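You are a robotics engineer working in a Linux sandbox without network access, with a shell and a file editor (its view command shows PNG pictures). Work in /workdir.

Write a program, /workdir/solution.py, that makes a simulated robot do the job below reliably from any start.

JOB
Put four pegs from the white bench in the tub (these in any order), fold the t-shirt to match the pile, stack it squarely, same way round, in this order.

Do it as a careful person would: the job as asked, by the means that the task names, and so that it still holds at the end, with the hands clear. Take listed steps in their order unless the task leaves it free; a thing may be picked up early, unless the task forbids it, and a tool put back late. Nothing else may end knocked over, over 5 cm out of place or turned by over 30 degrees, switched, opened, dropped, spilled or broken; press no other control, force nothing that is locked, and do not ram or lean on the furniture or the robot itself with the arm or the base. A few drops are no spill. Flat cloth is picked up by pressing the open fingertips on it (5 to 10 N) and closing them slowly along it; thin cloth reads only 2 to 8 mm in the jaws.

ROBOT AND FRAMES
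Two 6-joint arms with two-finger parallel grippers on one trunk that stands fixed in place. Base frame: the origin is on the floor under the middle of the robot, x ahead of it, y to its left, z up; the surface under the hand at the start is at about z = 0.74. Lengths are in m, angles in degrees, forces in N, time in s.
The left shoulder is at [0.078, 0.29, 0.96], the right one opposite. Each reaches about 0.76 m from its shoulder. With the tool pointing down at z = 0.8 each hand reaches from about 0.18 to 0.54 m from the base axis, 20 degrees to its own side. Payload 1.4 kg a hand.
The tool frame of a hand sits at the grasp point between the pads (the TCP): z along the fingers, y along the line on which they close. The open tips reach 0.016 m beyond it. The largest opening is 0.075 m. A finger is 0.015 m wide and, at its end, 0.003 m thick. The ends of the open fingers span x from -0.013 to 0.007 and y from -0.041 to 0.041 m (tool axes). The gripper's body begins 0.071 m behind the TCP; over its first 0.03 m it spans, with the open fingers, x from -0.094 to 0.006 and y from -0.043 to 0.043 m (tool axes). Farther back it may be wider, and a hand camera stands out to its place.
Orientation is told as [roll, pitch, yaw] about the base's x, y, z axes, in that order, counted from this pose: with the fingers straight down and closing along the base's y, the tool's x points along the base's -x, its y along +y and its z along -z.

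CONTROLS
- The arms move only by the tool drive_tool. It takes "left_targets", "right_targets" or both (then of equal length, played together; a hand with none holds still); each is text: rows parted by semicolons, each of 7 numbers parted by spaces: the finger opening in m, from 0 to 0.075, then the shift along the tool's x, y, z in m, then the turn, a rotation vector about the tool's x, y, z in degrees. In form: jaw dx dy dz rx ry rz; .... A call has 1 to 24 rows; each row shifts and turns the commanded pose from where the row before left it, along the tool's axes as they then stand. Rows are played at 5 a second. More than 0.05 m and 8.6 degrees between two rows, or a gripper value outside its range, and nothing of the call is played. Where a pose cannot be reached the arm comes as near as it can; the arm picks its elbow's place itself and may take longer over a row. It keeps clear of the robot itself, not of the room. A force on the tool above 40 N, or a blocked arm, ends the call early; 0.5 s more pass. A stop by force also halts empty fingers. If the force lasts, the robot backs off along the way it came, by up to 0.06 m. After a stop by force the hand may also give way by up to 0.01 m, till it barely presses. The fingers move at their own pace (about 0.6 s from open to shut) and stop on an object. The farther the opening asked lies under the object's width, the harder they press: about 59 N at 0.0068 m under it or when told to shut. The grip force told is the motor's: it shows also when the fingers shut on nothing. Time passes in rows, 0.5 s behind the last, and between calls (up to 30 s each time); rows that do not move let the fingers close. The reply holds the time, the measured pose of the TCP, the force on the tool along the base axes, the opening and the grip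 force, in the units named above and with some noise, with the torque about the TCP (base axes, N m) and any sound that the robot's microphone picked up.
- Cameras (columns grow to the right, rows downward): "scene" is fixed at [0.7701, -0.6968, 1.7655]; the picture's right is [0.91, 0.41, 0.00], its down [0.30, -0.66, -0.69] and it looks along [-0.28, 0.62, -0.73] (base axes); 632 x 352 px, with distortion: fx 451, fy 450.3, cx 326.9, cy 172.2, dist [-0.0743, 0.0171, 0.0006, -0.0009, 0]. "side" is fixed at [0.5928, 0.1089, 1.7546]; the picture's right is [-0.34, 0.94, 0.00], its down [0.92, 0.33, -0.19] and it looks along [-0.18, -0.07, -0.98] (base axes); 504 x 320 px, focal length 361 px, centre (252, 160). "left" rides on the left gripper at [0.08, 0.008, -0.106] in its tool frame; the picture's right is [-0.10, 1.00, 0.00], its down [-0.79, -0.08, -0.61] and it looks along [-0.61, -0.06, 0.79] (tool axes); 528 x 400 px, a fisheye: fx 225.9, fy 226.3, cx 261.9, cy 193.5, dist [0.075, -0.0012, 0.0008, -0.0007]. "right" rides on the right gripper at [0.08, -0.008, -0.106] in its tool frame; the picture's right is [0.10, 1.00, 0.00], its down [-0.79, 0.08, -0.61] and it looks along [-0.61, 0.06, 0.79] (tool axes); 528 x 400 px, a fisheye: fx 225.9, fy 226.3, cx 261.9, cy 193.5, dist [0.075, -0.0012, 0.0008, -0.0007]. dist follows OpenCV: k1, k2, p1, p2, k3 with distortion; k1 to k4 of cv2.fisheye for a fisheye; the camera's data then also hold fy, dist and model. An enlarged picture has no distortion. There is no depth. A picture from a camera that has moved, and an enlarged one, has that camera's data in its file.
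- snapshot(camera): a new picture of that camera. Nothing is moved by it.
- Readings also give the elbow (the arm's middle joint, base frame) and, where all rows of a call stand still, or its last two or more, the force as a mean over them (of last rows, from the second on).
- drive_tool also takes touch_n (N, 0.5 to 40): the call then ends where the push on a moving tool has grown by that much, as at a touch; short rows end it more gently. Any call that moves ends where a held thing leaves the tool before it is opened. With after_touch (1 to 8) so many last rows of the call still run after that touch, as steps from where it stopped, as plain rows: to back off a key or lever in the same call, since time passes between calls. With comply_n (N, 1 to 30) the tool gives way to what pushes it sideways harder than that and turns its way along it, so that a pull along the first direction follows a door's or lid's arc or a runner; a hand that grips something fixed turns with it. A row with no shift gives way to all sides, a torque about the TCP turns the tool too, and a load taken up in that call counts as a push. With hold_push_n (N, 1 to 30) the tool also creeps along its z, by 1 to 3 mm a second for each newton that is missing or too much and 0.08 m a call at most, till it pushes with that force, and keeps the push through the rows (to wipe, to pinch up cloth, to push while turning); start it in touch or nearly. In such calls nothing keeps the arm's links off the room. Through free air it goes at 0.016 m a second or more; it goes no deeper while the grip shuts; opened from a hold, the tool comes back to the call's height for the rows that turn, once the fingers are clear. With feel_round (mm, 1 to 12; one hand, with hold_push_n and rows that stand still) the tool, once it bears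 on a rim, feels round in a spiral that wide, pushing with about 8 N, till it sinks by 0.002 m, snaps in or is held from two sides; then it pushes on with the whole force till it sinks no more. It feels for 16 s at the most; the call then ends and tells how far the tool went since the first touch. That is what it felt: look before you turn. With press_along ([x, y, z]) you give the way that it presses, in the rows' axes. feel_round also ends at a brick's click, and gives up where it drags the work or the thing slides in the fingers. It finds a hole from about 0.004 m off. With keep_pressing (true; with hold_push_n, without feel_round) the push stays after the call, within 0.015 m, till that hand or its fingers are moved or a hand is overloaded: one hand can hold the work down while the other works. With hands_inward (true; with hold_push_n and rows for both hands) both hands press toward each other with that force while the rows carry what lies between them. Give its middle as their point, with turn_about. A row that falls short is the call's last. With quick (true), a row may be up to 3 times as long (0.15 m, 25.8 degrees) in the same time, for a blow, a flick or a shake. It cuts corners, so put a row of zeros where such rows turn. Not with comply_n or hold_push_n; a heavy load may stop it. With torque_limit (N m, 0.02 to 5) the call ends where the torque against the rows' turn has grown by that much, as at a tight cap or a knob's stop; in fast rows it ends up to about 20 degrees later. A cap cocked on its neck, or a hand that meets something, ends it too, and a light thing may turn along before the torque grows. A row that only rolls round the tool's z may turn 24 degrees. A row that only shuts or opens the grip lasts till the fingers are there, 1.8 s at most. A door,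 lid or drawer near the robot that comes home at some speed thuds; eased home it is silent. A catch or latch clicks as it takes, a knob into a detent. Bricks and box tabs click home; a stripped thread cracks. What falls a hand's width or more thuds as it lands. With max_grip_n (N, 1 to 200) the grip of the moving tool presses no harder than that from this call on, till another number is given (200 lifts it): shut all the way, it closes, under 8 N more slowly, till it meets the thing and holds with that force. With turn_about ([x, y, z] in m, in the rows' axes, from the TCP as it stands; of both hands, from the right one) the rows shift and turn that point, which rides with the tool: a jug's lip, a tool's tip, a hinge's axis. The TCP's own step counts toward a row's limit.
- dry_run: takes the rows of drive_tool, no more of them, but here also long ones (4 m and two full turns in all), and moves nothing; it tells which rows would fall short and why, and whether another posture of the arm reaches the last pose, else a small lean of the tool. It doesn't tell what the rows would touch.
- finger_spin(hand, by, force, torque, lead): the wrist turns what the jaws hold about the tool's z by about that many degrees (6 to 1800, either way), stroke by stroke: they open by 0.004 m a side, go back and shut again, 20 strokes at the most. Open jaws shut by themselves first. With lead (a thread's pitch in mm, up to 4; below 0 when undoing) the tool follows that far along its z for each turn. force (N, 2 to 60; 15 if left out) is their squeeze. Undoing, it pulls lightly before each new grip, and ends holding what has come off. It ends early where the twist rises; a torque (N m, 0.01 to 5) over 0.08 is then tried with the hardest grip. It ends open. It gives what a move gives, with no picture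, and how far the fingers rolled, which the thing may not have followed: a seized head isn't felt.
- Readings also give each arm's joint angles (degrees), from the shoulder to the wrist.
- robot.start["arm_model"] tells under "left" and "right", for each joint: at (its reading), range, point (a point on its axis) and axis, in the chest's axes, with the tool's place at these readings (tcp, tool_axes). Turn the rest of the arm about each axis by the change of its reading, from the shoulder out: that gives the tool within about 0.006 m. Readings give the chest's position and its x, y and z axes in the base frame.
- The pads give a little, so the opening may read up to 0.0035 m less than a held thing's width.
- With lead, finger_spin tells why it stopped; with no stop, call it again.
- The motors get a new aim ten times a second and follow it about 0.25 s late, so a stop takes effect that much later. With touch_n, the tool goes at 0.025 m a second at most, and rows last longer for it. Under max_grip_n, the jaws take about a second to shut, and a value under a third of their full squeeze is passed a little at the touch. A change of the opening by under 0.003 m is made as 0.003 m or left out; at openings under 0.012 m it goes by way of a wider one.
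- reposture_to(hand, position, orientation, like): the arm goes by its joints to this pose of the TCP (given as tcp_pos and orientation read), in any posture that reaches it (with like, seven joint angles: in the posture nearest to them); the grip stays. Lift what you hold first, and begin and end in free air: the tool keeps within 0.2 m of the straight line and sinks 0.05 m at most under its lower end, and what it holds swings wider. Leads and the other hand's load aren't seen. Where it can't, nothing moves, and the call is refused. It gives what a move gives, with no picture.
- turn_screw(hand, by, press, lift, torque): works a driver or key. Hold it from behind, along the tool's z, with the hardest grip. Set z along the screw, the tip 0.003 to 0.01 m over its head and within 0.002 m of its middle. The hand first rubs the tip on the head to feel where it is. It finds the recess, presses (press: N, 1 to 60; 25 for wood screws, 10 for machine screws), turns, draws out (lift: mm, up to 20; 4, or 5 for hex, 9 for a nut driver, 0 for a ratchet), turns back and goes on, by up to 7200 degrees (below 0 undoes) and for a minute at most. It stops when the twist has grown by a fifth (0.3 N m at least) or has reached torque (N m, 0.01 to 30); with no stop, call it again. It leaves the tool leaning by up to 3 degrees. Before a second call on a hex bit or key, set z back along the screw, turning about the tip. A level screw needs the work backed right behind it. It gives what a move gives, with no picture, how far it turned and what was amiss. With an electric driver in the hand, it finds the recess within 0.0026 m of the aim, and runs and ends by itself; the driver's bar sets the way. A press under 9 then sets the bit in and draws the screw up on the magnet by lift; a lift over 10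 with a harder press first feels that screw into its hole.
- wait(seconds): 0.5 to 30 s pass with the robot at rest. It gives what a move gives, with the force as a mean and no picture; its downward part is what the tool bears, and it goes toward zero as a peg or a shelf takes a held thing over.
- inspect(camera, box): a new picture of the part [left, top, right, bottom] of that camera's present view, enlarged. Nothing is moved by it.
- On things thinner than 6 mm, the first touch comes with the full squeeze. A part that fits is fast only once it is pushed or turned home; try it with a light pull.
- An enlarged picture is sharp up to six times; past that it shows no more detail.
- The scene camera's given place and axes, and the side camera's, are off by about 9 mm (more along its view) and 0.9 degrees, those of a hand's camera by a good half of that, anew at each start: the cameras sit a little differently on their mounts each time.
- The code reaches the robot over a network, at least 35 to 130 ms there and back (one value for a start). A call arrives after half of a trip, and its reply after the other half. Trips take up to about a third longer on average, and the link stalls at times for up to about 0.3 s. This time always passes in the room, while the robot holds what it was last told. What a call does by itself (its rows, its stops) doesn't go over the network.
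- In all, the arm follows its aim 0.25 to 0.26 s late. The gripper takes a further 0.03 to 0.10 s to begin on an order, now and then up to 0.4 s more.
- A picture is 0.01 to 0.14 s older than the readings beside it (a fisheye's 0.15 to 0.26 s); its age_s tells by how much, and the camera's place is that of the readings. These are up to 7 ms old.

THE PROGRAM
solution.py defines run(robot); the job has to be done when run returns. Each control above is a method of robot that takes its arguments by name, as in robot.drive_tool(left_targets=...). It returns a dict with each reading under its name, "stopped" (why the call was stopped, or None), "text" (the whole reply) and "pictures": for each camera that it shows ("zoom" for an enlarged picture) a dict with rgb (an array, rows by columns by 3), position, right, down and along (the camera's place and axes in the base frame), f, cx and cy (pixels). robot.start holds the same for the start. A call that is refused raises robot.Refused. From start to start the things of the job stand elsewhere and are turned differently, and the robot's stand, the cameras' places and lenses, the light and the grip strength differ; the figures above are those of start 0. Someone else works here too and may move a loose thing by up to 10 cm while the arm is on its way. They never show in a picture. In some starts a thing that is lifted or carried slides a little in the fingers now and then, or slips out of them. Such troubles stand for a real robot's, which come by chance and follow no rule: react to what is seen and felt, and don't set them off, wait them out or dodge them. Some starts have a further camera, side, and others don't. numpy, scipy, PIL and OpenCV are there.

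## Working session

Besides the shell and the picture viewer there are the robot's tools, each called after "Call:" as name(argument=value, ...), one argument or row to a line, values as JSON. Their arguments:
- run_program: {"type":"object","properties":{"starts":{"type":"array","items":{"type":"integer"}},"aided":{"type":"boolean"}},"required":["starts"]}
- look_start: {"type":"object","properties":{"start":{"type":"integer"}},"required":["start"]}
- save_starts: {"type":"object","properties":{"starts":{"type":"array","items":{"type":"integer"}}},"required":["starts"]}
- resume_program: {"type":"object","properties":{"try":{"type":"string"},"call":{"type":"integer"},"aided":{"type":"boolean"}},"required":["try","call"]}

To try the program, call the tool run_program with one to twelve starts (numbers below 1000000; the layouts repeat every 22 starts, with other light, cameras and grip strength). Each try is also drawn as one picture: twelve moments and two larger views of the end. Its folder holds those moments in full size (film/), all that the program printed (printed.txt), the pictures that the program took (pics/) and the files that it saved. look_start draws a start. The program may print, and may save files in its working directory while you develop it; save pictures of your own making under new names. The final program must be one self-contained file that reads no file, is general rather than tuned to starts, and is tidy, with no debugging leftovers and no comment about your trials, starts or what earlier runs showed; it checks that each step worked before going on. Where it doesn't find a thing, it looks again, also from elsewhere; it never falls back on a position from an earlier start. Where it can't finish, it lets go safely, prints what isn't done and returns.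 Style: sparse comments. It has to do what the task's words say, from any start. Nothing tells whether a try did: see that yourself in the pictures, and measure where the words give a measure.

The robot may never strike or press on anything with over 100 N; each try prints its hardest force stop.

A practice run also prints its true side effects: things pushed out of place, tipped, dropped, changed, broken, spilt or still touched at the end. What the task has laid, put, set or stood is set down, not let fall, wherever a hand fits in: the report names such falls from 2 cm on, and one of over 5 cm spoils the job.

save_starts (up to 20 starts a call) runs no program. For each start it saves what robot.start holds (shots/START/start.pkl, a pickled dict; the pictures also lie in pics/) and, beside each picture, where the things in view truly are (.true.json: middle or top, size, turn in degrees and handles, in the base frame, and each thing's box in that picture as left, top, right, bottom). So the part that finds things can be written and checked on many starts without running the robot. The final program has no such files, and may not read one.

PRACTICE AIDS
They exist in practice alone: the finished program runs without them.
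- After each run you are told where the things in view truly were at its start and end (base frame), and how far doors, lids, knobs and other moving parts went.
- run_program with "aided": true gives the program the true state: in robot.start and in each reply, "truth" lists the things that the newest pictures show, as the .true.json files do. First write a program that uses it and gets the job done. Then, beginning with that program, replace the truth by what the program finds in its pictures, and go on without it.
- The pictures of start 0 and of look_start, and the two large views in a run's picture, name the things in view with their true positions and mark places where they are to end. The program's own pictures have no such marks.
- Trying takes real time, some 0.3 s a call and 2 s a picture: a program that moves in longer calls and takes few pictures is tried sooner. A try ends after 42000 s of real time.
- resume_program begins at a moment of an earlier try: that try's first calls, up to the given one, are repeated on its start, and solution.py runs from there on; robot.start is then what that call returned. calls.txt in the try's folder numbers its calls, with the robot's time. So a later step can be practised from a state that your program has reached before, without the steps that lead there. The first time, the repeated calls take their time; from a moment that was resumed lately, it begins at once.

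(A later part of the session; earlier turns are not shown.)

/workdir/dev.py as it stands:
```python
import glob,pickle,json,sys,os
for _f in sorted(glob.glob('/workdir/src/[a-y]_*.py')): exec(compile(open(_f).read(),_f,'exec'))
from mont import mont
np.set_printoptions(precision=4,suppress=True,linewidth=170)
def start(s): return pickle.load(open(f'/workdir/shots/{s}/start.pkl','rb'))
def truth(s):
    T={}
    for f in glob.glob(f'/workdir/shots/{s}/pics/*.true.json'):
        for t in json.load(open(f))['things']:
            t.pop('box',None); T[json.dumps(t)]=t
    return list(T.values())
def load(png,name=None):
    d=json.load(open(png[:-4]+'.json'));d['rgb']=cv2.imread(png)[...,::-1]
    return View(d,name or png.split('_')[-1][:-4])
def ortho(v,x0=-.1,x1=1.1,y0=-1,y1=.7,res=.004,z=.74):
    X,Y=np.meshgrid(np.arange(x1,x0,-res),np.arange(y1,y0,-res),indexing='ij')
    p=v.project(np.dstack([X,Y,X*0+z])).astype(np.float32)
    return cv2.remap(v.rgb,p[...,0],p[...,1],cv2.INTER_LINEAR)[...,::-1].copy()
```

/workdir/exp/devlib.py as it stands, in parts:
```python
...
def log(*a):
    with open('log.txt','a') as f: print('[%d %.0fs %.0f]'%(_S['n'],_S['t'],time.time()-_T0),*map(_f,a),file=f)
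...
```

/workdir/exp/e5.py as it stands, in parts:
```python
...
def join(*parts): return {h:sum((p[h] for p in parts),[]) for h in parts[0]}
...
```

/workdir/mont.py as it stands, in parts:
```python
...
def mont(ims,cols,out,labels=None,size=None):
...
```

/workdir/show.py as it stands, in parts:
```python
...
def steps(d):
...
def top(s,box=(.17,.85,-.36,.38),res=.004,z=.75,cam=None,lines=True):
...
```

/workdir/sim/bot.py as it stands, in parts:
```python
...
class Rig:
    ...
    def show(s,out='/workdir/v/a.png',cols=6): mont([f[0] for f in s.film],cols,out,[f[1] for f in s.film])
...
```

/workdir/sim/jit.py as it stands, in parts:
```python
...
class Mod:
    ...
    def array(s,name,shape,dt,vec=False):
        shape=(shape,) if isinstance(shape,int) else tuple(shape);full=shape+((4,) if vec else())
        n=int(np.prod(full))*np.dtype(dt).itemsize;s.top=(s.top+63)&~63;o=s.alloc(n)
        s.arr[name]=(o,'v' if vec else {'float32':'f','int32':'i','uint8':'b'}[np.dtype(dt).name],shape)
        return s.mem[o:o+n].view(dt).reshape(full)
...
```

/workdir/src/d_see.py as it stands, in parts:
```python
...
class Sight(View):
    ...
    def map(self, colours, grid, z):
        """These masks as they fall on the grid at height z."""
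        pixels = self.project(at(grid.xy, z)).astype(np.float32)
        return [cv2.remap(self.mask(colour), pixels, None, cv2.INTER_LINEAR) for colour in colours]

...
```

View /workdir/v/b.png

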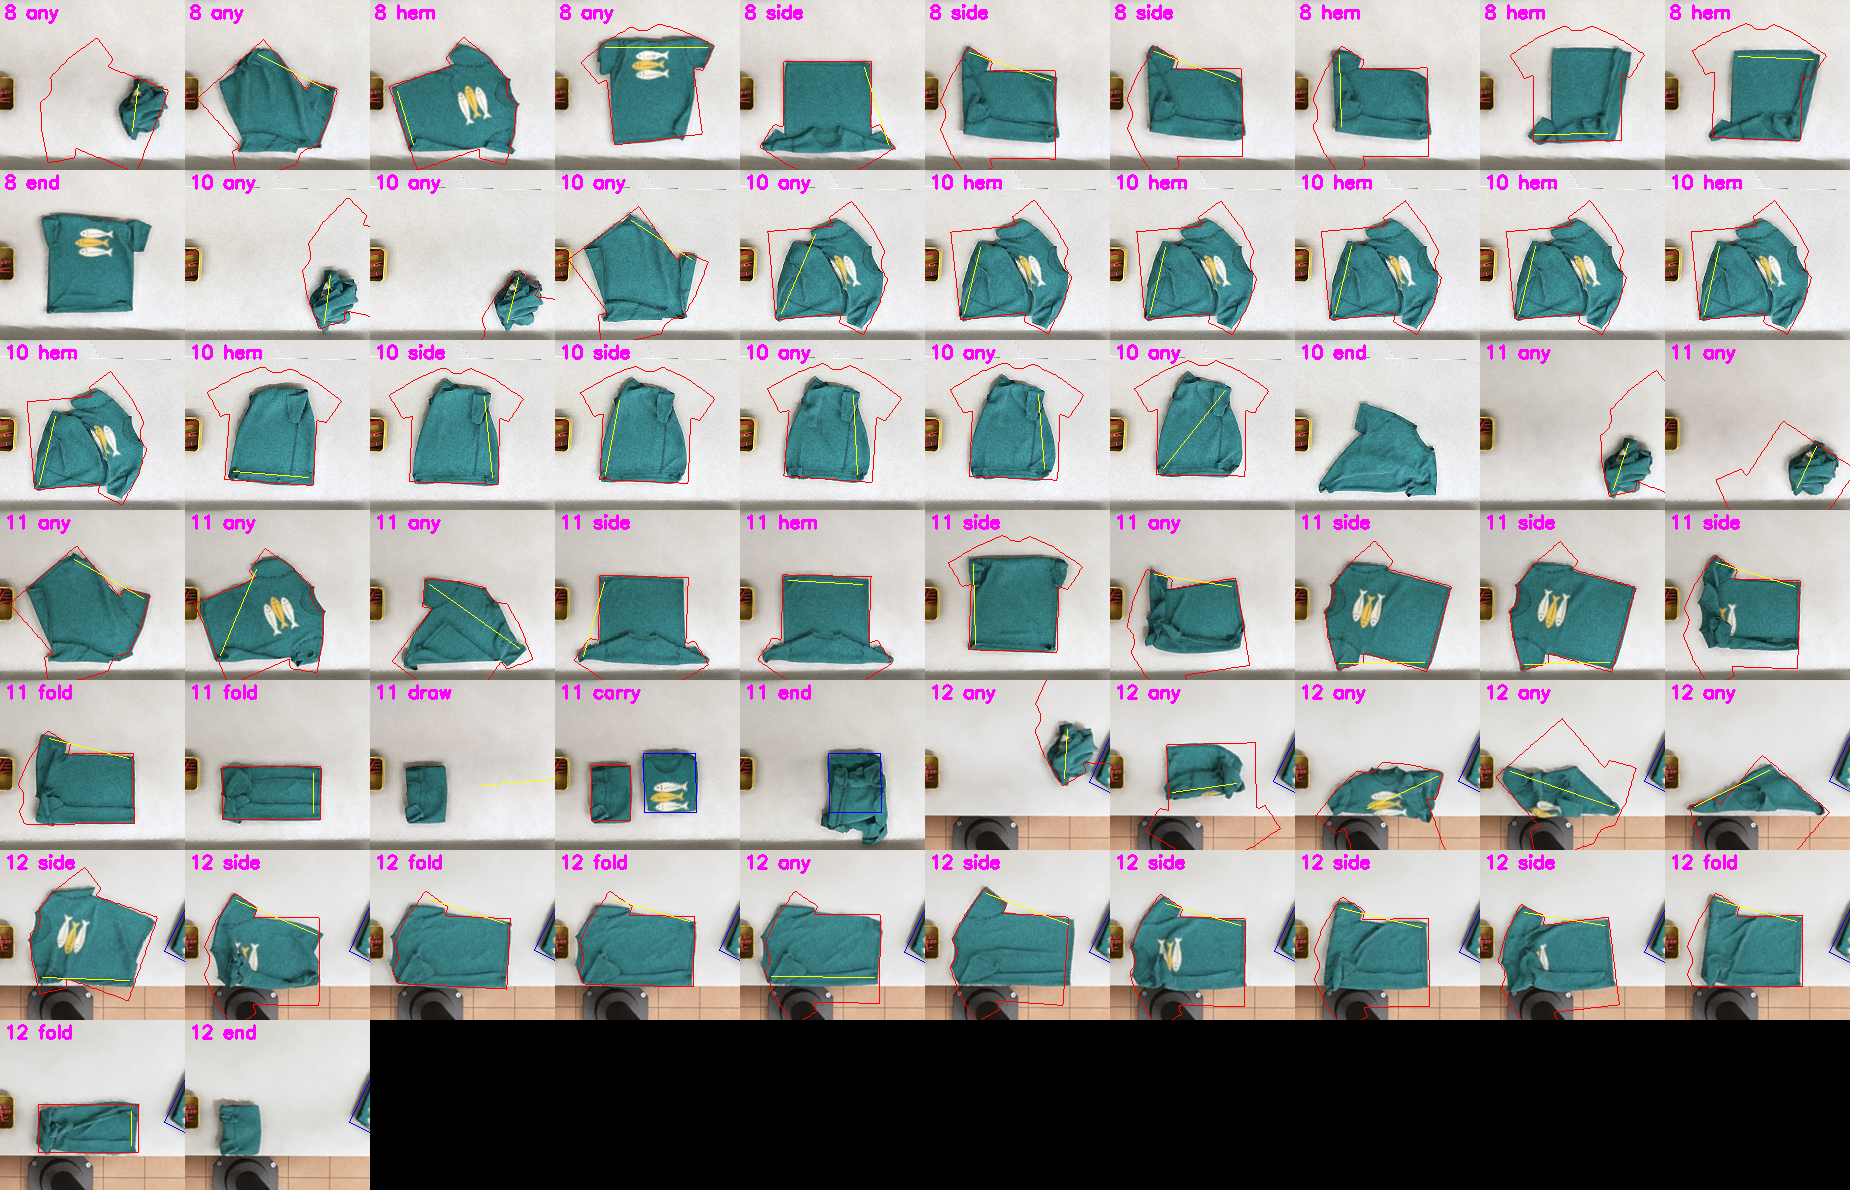

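View /workdir/v/a.png

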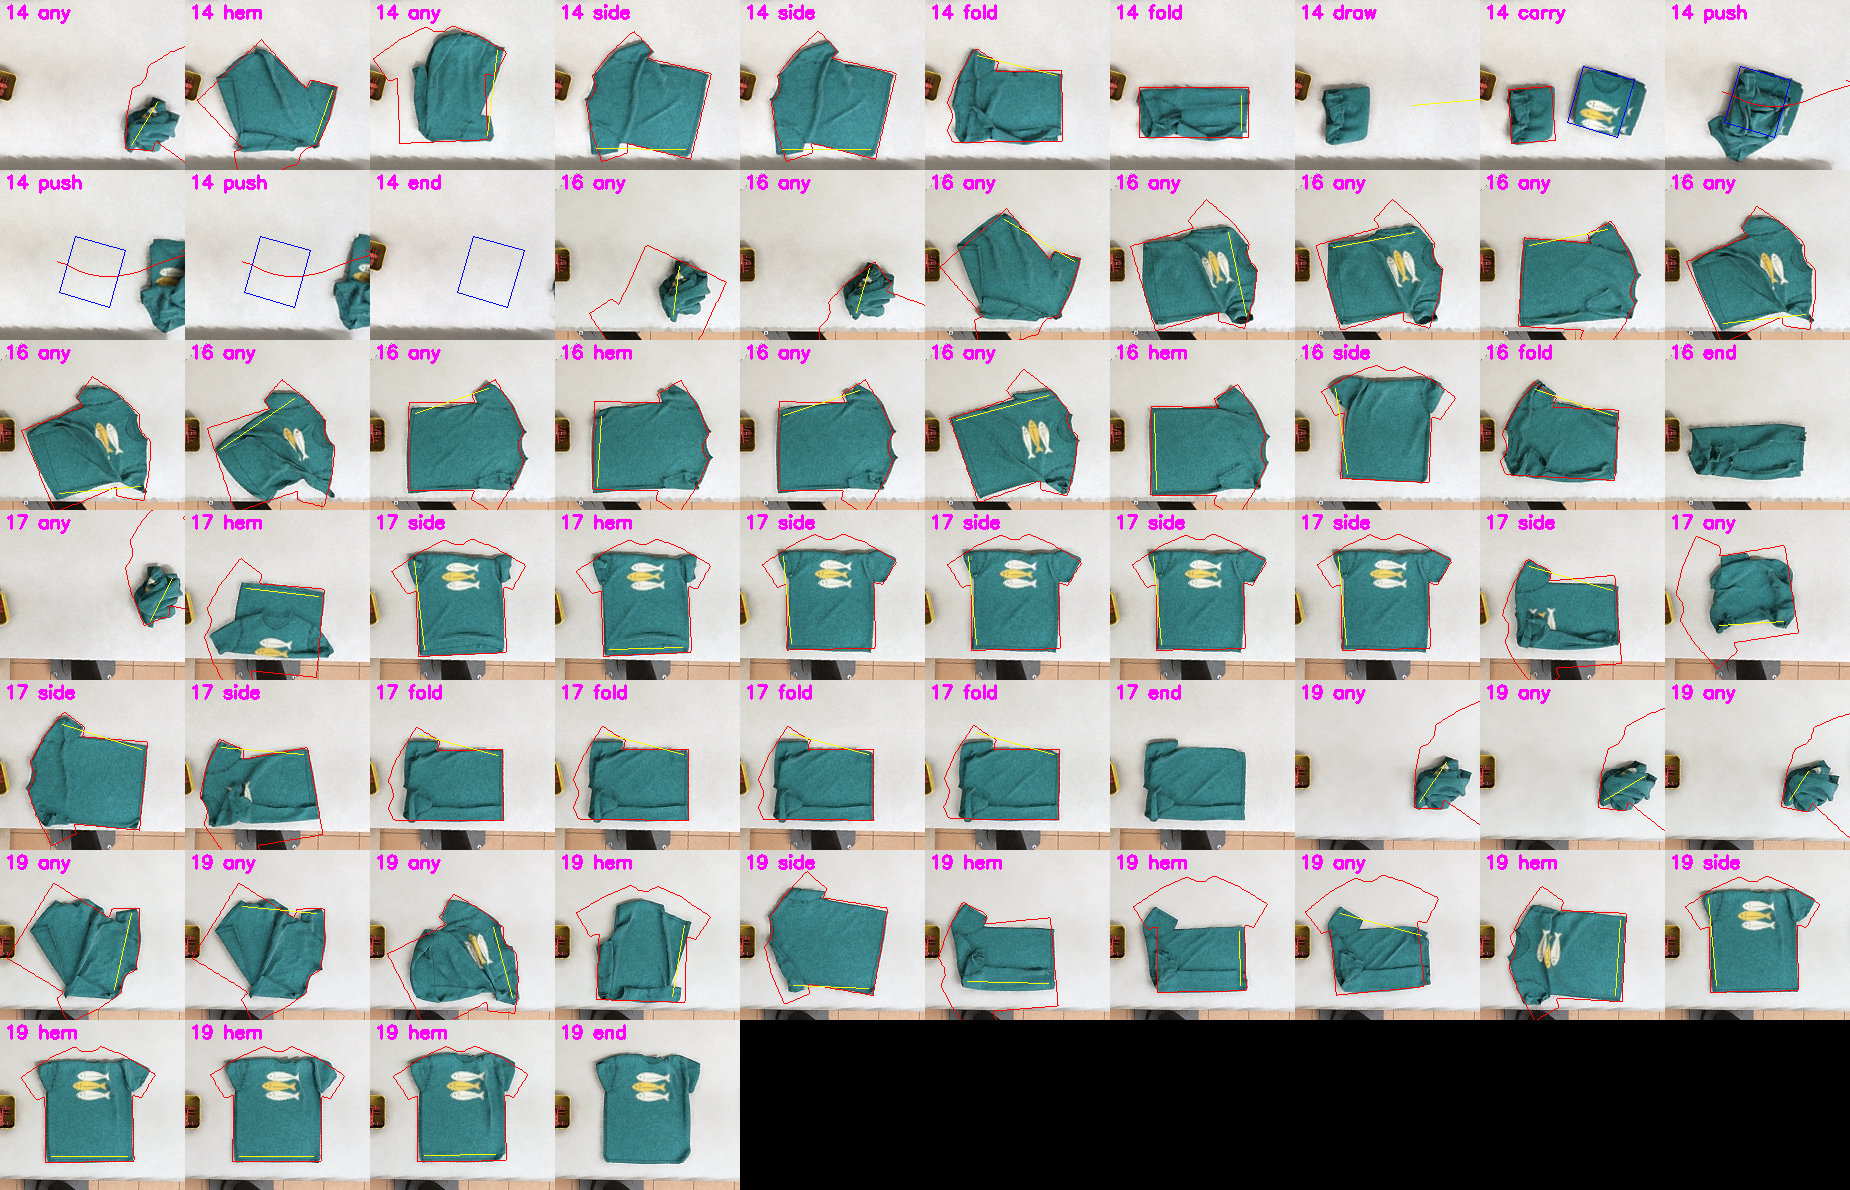

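```bash
cd /workdir
cat > tmp/l1.py <<'E'
import re,sys,glob,numpy as np
L=[0,2,6,7,8,10,11,12,14,16,17,19]
for k,s in enumerate(L):
    T=open(f'runs/014_start{s}/log.txt').read().split('\n');n=m=0;out=[]
    for i,l in enumerate(T):
        if 'choice' in l: ch=l
        if 'pinched' in l:
            v=np.array(list(map(float,re.findall(r'-?\d+\.\d+(?:e-?\d+)?',l.split('pinched')[1]))));n+=2
            for h in(0,1):
                if v[6+h]<=.0012: m+=1;out.append('%s(%.2f,%.2f,%.3f w%.1f f%.0f)'%('LR'[h],*v[3*h:3*h+3],v[6+h]*1e3,v[8+h]))
    print(s,'anchor',k%4>0,m,'/',n,' '.join(out))
E
python3 tmp/l1.py; grep -h "FAIL\|  >\|swing" runs/014_start*/log.txt | sed 's/^[^]]*]//' | sed 's/[0-9.]\+/N/g' | cut -c1-120 | sort | uniq -c | sort -rn | head -20
```

```text
0 anchor False 1 / 18 L(0.61,-0.19,0.755 w0.0 f1)
2 anchor True 8 / 30 R(0.58,-0.17,0.739 w0.0 f3) L(0.58,-0.09,0.747 w0.9 f2) L(0.61,-0.12,0.746 w0.0 f1) L(0.65,0.15,0.744 w0.0 f3) L(0.65,0.15,0.744 w0.0 f3) L(0.65,0.15,0.744 w0.0 f4) L(0.65,0.15,0.744 w0.0 f3) L(0.65,0.15,0.744 w0.0 f6)
6 anchor True 3 / 24 L(0.60,-0.07,0.750 w0.2 f2) L(0.54,-0.12,0.747 w0.0 f2) L(0.54,-0.10,0.747 w0.0 f3)
7 anchor True 1 / 30 L(0.62,0.19,0.738 w0.0 f1)
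8 anchor False 2 / 20 L(0.67,0.21,0.746 w0.3 f2) L(0.68,0.21,0.746 w0.0 f2)
10 anchor True 5 / 20 R(0.45,-0.20,0.741 w0.0 f6) L(0.64,-0.10,0.755 w0.0 f3) L(0.63,0.12,0.755 w1.2 f5) L(0.64,-0.09,0.756 w0.0 f3) L(0.65,-0.09,0.756 w0.2 f3)
11 anchor True 1 / 26 R(0.45,-0.21,0.743 w0.9 f8)
12 anchor True 2 / 32 L(0.67,0.15,0.741 w0.0 f2) L(0.67,0.16,0.741 w0.0 f1)
14 anchor False 0 / 14 
16 anchor True 2 / 26 R(0.48,-0.11,0.740 w0.3 f4) R(0.67,-0.09,0.742 w0.0 f2)
17 anchor True 5 / 24 L(0.64,0.19,0.736 w0.0 f0) R(0.56,-0.13,0.732 w1.0 f2) L(0.65,0.18,0.736 w0.0 f0) L(0.65,0.19,0.737 w0.0 f1) L(0.65,0.18,0.736 w0.0 f0)
19 anchor True 3 / 28 R(0.54,-0.23,0.740 w0.2 f3) L(0.34,-0.11,0.745 w0.0 f7) L(0.53,-0.15,0.750 w0.0 f3)
     32  FAIL the fingers missed the cloth
     13  FAIL a movement was stopped (out of reach)
     10    > left hand out of reach, approached as far as the arm can: row N (row N: the arm would meet the robot's body; short 
      9    > right hand out of reach, approached as far as the arm can: row N (row N: the arm would meet the other arm; short by
      8  FAIL a movement was stopped (stopped in row N (left hand): the force on the tool passed its limit at N N (the readings 
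      8    > stopped in row N (left hand): the force on the tool passed its limit at N N (the readings are from after the stop);
      5  FAIL a movement was stopped (stopped in row N (right hand): the force on the tool passed its limit at N N (the readings
      5    > stopped in row N (right hand): the force on the tool passed its limit at N N (the readings are from after the stop)
      4  FAIL the fingers missed the peg
      4    > left hand out of reach, approached as far as the arm can: row N (row N: the arm would meet the other arm; short by 
      3    > the right forearm leant on something, up to N N
      3    > right hand out of reach, approached as far as the arm can: row N (row N: the arm would meet the robot's body; short
      2  FAIL a movement was stopped (stopped in row N (right hand): the arm was blocked; the commanded pose is now the measured
      2  FAIL a movement was stopped (stopped in row N (left hand): the held thing left the tool; the commanded pose is now the 
      2    > stopped in row N (right hand): the arm was blocked; the commanded pose is now the measured one
      2    > stopped in row N (left hand): the held thing left the tool; the commanded pose is now the measured one
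      1  swing N
      1  FAIL the tub has moved
      1  FAIL a movement was stopped (stopped in row N (left hand): the arm was blocked; the commanded pose is now the measured 
      1    > the left forearm leant on something, up to N N
```

```bash
cd /workdir; for s in 6 10 11 14 16; do echo == $s; grep -v "seen\|truth\|match\|pegs" runs/014_start$s/log.txt | grep -B1 "  >" | cut -c1-170 | grep -v "^--"; done | head -70; sed -n 95,104p runs/014_start10/calls.txt | cut -c1-200
```

```text
== 6
[127 178s 2125] choice hem [[0.593, 0.2137], [0.3444, 0.178]] 2.4261
[128 182s 2137]   > right hand out of reach, approached as far as the arm can: row 13 (row 13: the arm would meet the other arm; short by 0.069 m and 9.0 degrees)
[178 256s 3562] choice hem [[0.5569, -0.1604], [0.2859, -0.1919]] 750.7609
[179 261s 3598]   > stopped in row 17 (right hand): the force on the tool passed its limit at 40 N (the readings are from after the stop); the commanded pose is now the m
[185 265s 3653] choice hem [[0.5705, -0.1715], [0.2867, -0.1924]] 920.8354
[186 270s 3690]   > stopped in row 18 (right hand): the force on the tool passed its limit at 40 N (the readings are from after the stop); the commanded pose is now the m
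[192 275s 3747] choice side [[0.2755, 0.1259], [0.2862, -0.194]] 1.4448
[193 279s 3775]   > stopped in row 17 (right hand): the force on the tool passed its limit at 48 N (the readings are from after the stop); the commanded pose is now the m
== 10
[85 111s 354] tub gripped [0.428 0.305 0.771] 0.0025 [0.4 1.2 1.1]
[86 114s 364]   > stopped in row 12 (left hand): the held thing left the tool; the commanded pose is now the measured one
[86 114s 364] FAIL a movement was stopped (stopped in row 12 (left hand): the held thing left the tool; the commanded pose is now the measured one)
[87 116s 369]   > heard: thud, thud
[125 168s 1812] choice any [[0.2759, 0.2141], [0.5904, 0.0778]] 2.6021
[126 172s 1856]   > stopped in row 14 (left hand): the force on the tool passed its limit at 52 N (the readings are from after the stop); the commanded pose is now the me
[132 176s 1938] choice hem [[0.2765, 0.2206], [0.5387, 0.1582]] 2.5097
[133 180s 1981]   > stopped in row 14 (left hand): the force on the tool passed its limit at 56 N (the readings are from after the stop); the commanded pose is now the me
[139 184s 2093] choice hem [[0.275, 0.2189], [0.542, 0.1594]] 2.5369
[140 188s 2144]   > stopped in row 14 (left hand): the force on the tool passed its limit at 57 N (the readings are from after the stop); the commanded pose is now the me
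[146 193s 2231] choice hem [[0.276, 0.2195], [0.5448, 0.1554]] 2.5398
[147 196s 2270]   > stopped in row 14 (left hand): the force on the tool passed its limit at 50 N (the readings are from after the stop); the commanded pose is now the me
[153 200s 2349] choice hem [[0.2761, 0.2217], [0.5446, 0.1589]] 17.418
[154 204s 2391]   > stopped in row 14 (left hand): the force on the tool passed its limit at 42 N (the readings are from after the stop); the commanded pose is now the me
[160 208s 2476] choice hem [[0.2729, 0.2214], [0.5423, 0.1616]] 2.5546
[161 212s 2506]   > stopped in row 14 (left hand): the force on the tool passed its limit at 54 N (the readings are from after the stop); the commanded pose is now the me
== 11
[155 227s 2944] choice side [[0.265, 0.2642], [0.5588, 0.1827]] 881.0522
[156 231s 2968]   > left hand out of reach, approached as far as the arm can: row 13 (row 13: the arm would meet the robot's body; short by 0.003 m and 0.0 degrees)
[196 295s 4488] choice side [[0.2363, 0.2002], [0.2416, -0.1393]] 1.775
[197 299s 4537]   > stopped in row 14 (right hand): the force on the tool passed its limit at 49 N (the readings are from after the stop); the commanded pose is now the m
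== 14
[130 207s 2525] stretch 0.3348 0.2791
[131 210s 2628]   > right hand out of reach, approached as far as the arm can: row 11 (row 11: the arm would meet the robot's body; short by 0.017 m and 2.0 degrees)
[150 237s 3022] choice side [[0.2574, 0.2144], [0.2509, -0.1412]] 25.3207
[151 240s 3044]   > left hand out of reach, approached as far as the arm can: row 11 (row 11: the arm would meet the robot's body; short by 0.01 m and 0.0 degrees)
[151 240s 3044]   > right hand out of reach, approached as far as the arm can: row 11 (row 11: the arm would meet the robot's body; short by 0.007 m and 0.0 degrees)
[151 240s 3044]   > stopped in row 12 (left hand): the force on the tool passed its limit at 48 N (the readings are from after the stop); the commanded pose is now the me
[175 287s 4149] strip [0.399 0.043] 90.0 [0.218 0.099] 0.0116 0.9592
[176 299s 4624]   > the right forearm leant on something, up to 5 N
== 16
[135 201s 2149] choice any [[0.5987, -0.0921], [0.27, -0.1675]] 24.7931
[136 205s 2194]   > stopped in row 14 (right hand): the force on the tool passed its limit at 41 N (the readings are from after the stop); the commanded pose is now the m
[166 246s 2980] choice any [[0.2363, 0.1446], [0.2727, -0.1832]] 1.2498
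[167 250s 3012]   > stopped in row 13 (left hand): the force on the tool passed its limit at 57 N (the readings are from after the stop); the commanded pose is now the me
[173 254s 3086] choice any [[0.2365, 0.1438], [0.2654, -0.1823]] 1.2446
[174 258s 3122]   > left hand out of reach, approached as far as the arm can: row 11 (row 11: the arm would meet the robot's body; short by 0.006 m and 0.0 degrees)
[205 305s 4017] choice hem [[0.2621, 0.21], [0.5442, 0.1948]] 947.58
[206 310s 4061]   > left hand out of reach, approached as far as the arm can: row 16 (row 16: the arm would meet the robot's body; short by 0.013 m and 0.0 degrees)
95 127.5 s drive_tool
96 131.5 s drive_tool
97 131.5 s snapshot
98 131.6 s snapshot
99 131.6 s snapshot
100 131.8 s snapshot
101 135.3 s drive_tool
102 138.7 s drive_tool
103 141.2 s drive_tool
104 141.3 s snapshot
```

```bash
cd /workdir; cat > tmp/s1.py <<'E'
import sys;sys.argv=['x']
exec(open('/workdir/show.py').read().split("if __name__")[0])
ims=[];L=[]
for d,ks in((11,(-5,-4,-3,-1)),(12,(-3,-2,-1)),(14,(5,6,7,9)),(16,(-1,))):
    S=[s for s in steps(f'runs/014_start{d}') if 'pile' in s]
    for k in ks: ims.append(top(S[k],(.2,.7,-.28,.34),.0014,.76));L.append(f'{d} '+S[k]['label'])
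mont(ims,4,'/workdir/v/a.png',L)
E
python3 tmp/s1.py 2>&1 | tail -3 || true; PYTHONPATH=. python3 tmp/s1.py; for s in 11 14; do grep -v "seen\|match\|choice" runs/014_start$s/log.txt | grep -A14 "one side [0-9].*False" | cut -c1-330; done
```

```text
[221 343s 5827] one side 0.9497 [0.379 0.074] 90.4658 [0.092 0.109] 0.0341 False
[221 343s 5827] truth {'top_z': 0.796, 'own_corners': [[0.555, -0.165, 0.743], [0.344, -0.154, 0.746], [0.432, 0.174, 0.773], [0.639, 0.209, 0.741]], 'lies_open': 0.64, 'neck': [0.355, 0.192, 0.742]}
[222 348s 5888] pinched [[0.6346, 0.186, 0.7416], [0.5506, -0.1378, 0.7404]] [0.0028, 0.0023] [2.1, 4.0]
[227 354s 5998] strip [0.399 0.034] 90.0 [0.197 0.107] 0.0102 0.9796
[227 354s 5998] truth {'top_z': 0.79, 'own_corners': [[0.455, -0.163, 0.752], [0.357, -0.16, 0.746], [0.448, 0.173, 0.765], [0.403, 0.201, 0.789]], 'lies_open': 0.48, 'neck': [0.365, 0.188, 0.742]}
[228 360s 6057] pinched [[0.4896, -0.1414, 0.7466], [0.324, -0.1383, 0.742]] [0.0035, 0.0039] [3.6, 8.8]
[234 379s 6494] packet [0.398 0.155] 91.0 [0.079 0.109] 0.0074 0.9699
[234 379s 6494] truth {'top_z': 0.807, 'own_corners': [[0.462, 0.164, 0.787], [0.381, 0.191, 0.794], [0.449, 0.171, 0.762], [0.403, 0.202, 0.774]], 'lies_open': 0.2, 'neck': [0.365, 0.187, 0.741]}
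[240 390s 6533] packet [0.398 0.155] 90.0 [0.079 0.109] 0.0078 0.9695
[240 390s 6533] truth {'top_z': 0.807, 'own_corners': [[0.462, 0.164, 0.787], [0.381, 0.191, 0.794], [0.449, 0.171, 0.762], [0.403, 0.202, 0.774]], 'lies_open': 0.2, 'neck': [0.365, 0.187, 0.741]}
[240 390s 6533] swing 0.0
[241 396s 6626] pinched [[0.4906, 0.2035, 0.7473], [0.3258, 0.223, 0.757]] [0.0053, 0.0067] [8.9, 7.1]
[250 408s 6840] truth {'top_z': 0.831, 'own_corners': [[0.51, -0.049, 0.791], [0.496, -0.116, 0.789], [0.199, -0.127, 0.745], [0.264, -0.06, 0.747]], 'lies_open': 0.35, 'neck': [0.282, -0.101, 0.742]}
[250 408s 6840] END 15 packet True 
[168 270s 3712] one side 1.0939 [0.388 0.061] 90.7492 [0.101 0.109] 0.0142 False
[168 270s 3712] truth {'top_z': 0.786, 'own_corners': [[0.559, -0.171, 0.742], [0.327, -0.131, 0.751], [0.422, 0.2, 0.764], [0.646, 0.201, 0.747]], 'lies_open': 0.72, 'neck': [0.372, 0.26, 0.742]}
[169 281s 3930] pinched [[0.6532, 0.1737, 0.7467], [0.5655, -0.1575, 0.7385]] [0.0026, 0.0022] [2.3, 2.6]
[175 287s 4149] strip [0.399 0.043] 90.0 [0.218 0.099] 0.0116 0.9592
[175 287s 4149] truth {'top_z': 0.798, 'own_corners': [[0.44, -0.176, 0.758], [0.337, -0.131, 0.751], [0.443, 0.197, 0.757], [0.355, 0.183, 0.777]], 'lies_open': 0.49, 'neck': [0.389, 0.261, 0.742]}
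[176 299s 4624]   > the right forearm leant on something, up to 5 N
[176 299s 4624] pinched [[0.4982, -0.1558, 0.7511], [0.3197, -0.1444, 0.7424]] [0.0031, 0.0036] [3.7, 8.1]
[182 318s 5309] packet [0.39  0.173] 93.0 [0.087 0.108] 0.0068 0.9431
[182 318s 5309] truth {'top_z': 0.797, 'own_corners': [[0.452, 0.189, 0.78], [0.325, 0.233, 0.776], [0.446, 0.196, 0.75], [0.351, 0.18, 0.763]], 'lies_open': 0.22, 'neck': [0.388, 0.258, 0.742]}
[188 329s 5361] packet [0.39  0.173] 94.0 [0.088 0.108] 0.0079 0.9397
[188 329s 5362] truth {'top_z': 0.797, 'own_corners': [[0.452, 0.189, 0.78], [0.325, 0.233, 0.776], [0.446, 0.196, 0.75], [0.351, 0.18, 0.763]], 'lies_open': 0.22, 'neck': [0.388, 0.258, 0.742]}
[190 342s 5837] pinched [[0.4879, 0.243, 0.7503], [0.2954, 0.249, 0.7478]] [0.0089, 0.0029] [9.8, 2.7]
[199 354s 6118] push 3 33.7273 [-0.186  0.496] 0.8
[199 354s 6118] truth {'top_z': 0.837, 'own_corners': [[0.553, -0.073, 0.788], [0.455, -0.151, 0.803], [0.281, -0.005, 0.766], [0.259, -0.021, 0.748]], 'lies_open': 0.34, 'neck': [0.273, 0.045, 0.742]}
[206 368s 6382] push 3 33.7273 [-0.186  0.496] 0.8Traceback (most recent call last):
  File "/workdir/tmp/s1.py", line 2, in <module>
    exec(open('/workdir/show.py').read().split("if __name__")[0])
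    ~~~~^^^^^^^^^^^^^^^^^^^^^^^^^^^^^^^^^^^^^^^^^^^^^^^^^^^^^^^^^
  File "<string>", line 2, in <module>
  File "<string>", line 2, in <module>
  File "/workdir/src/a_kin.py", line 5, in <module>
    import cv2
ModuleNotFoundError: No module named 'cv2'
```

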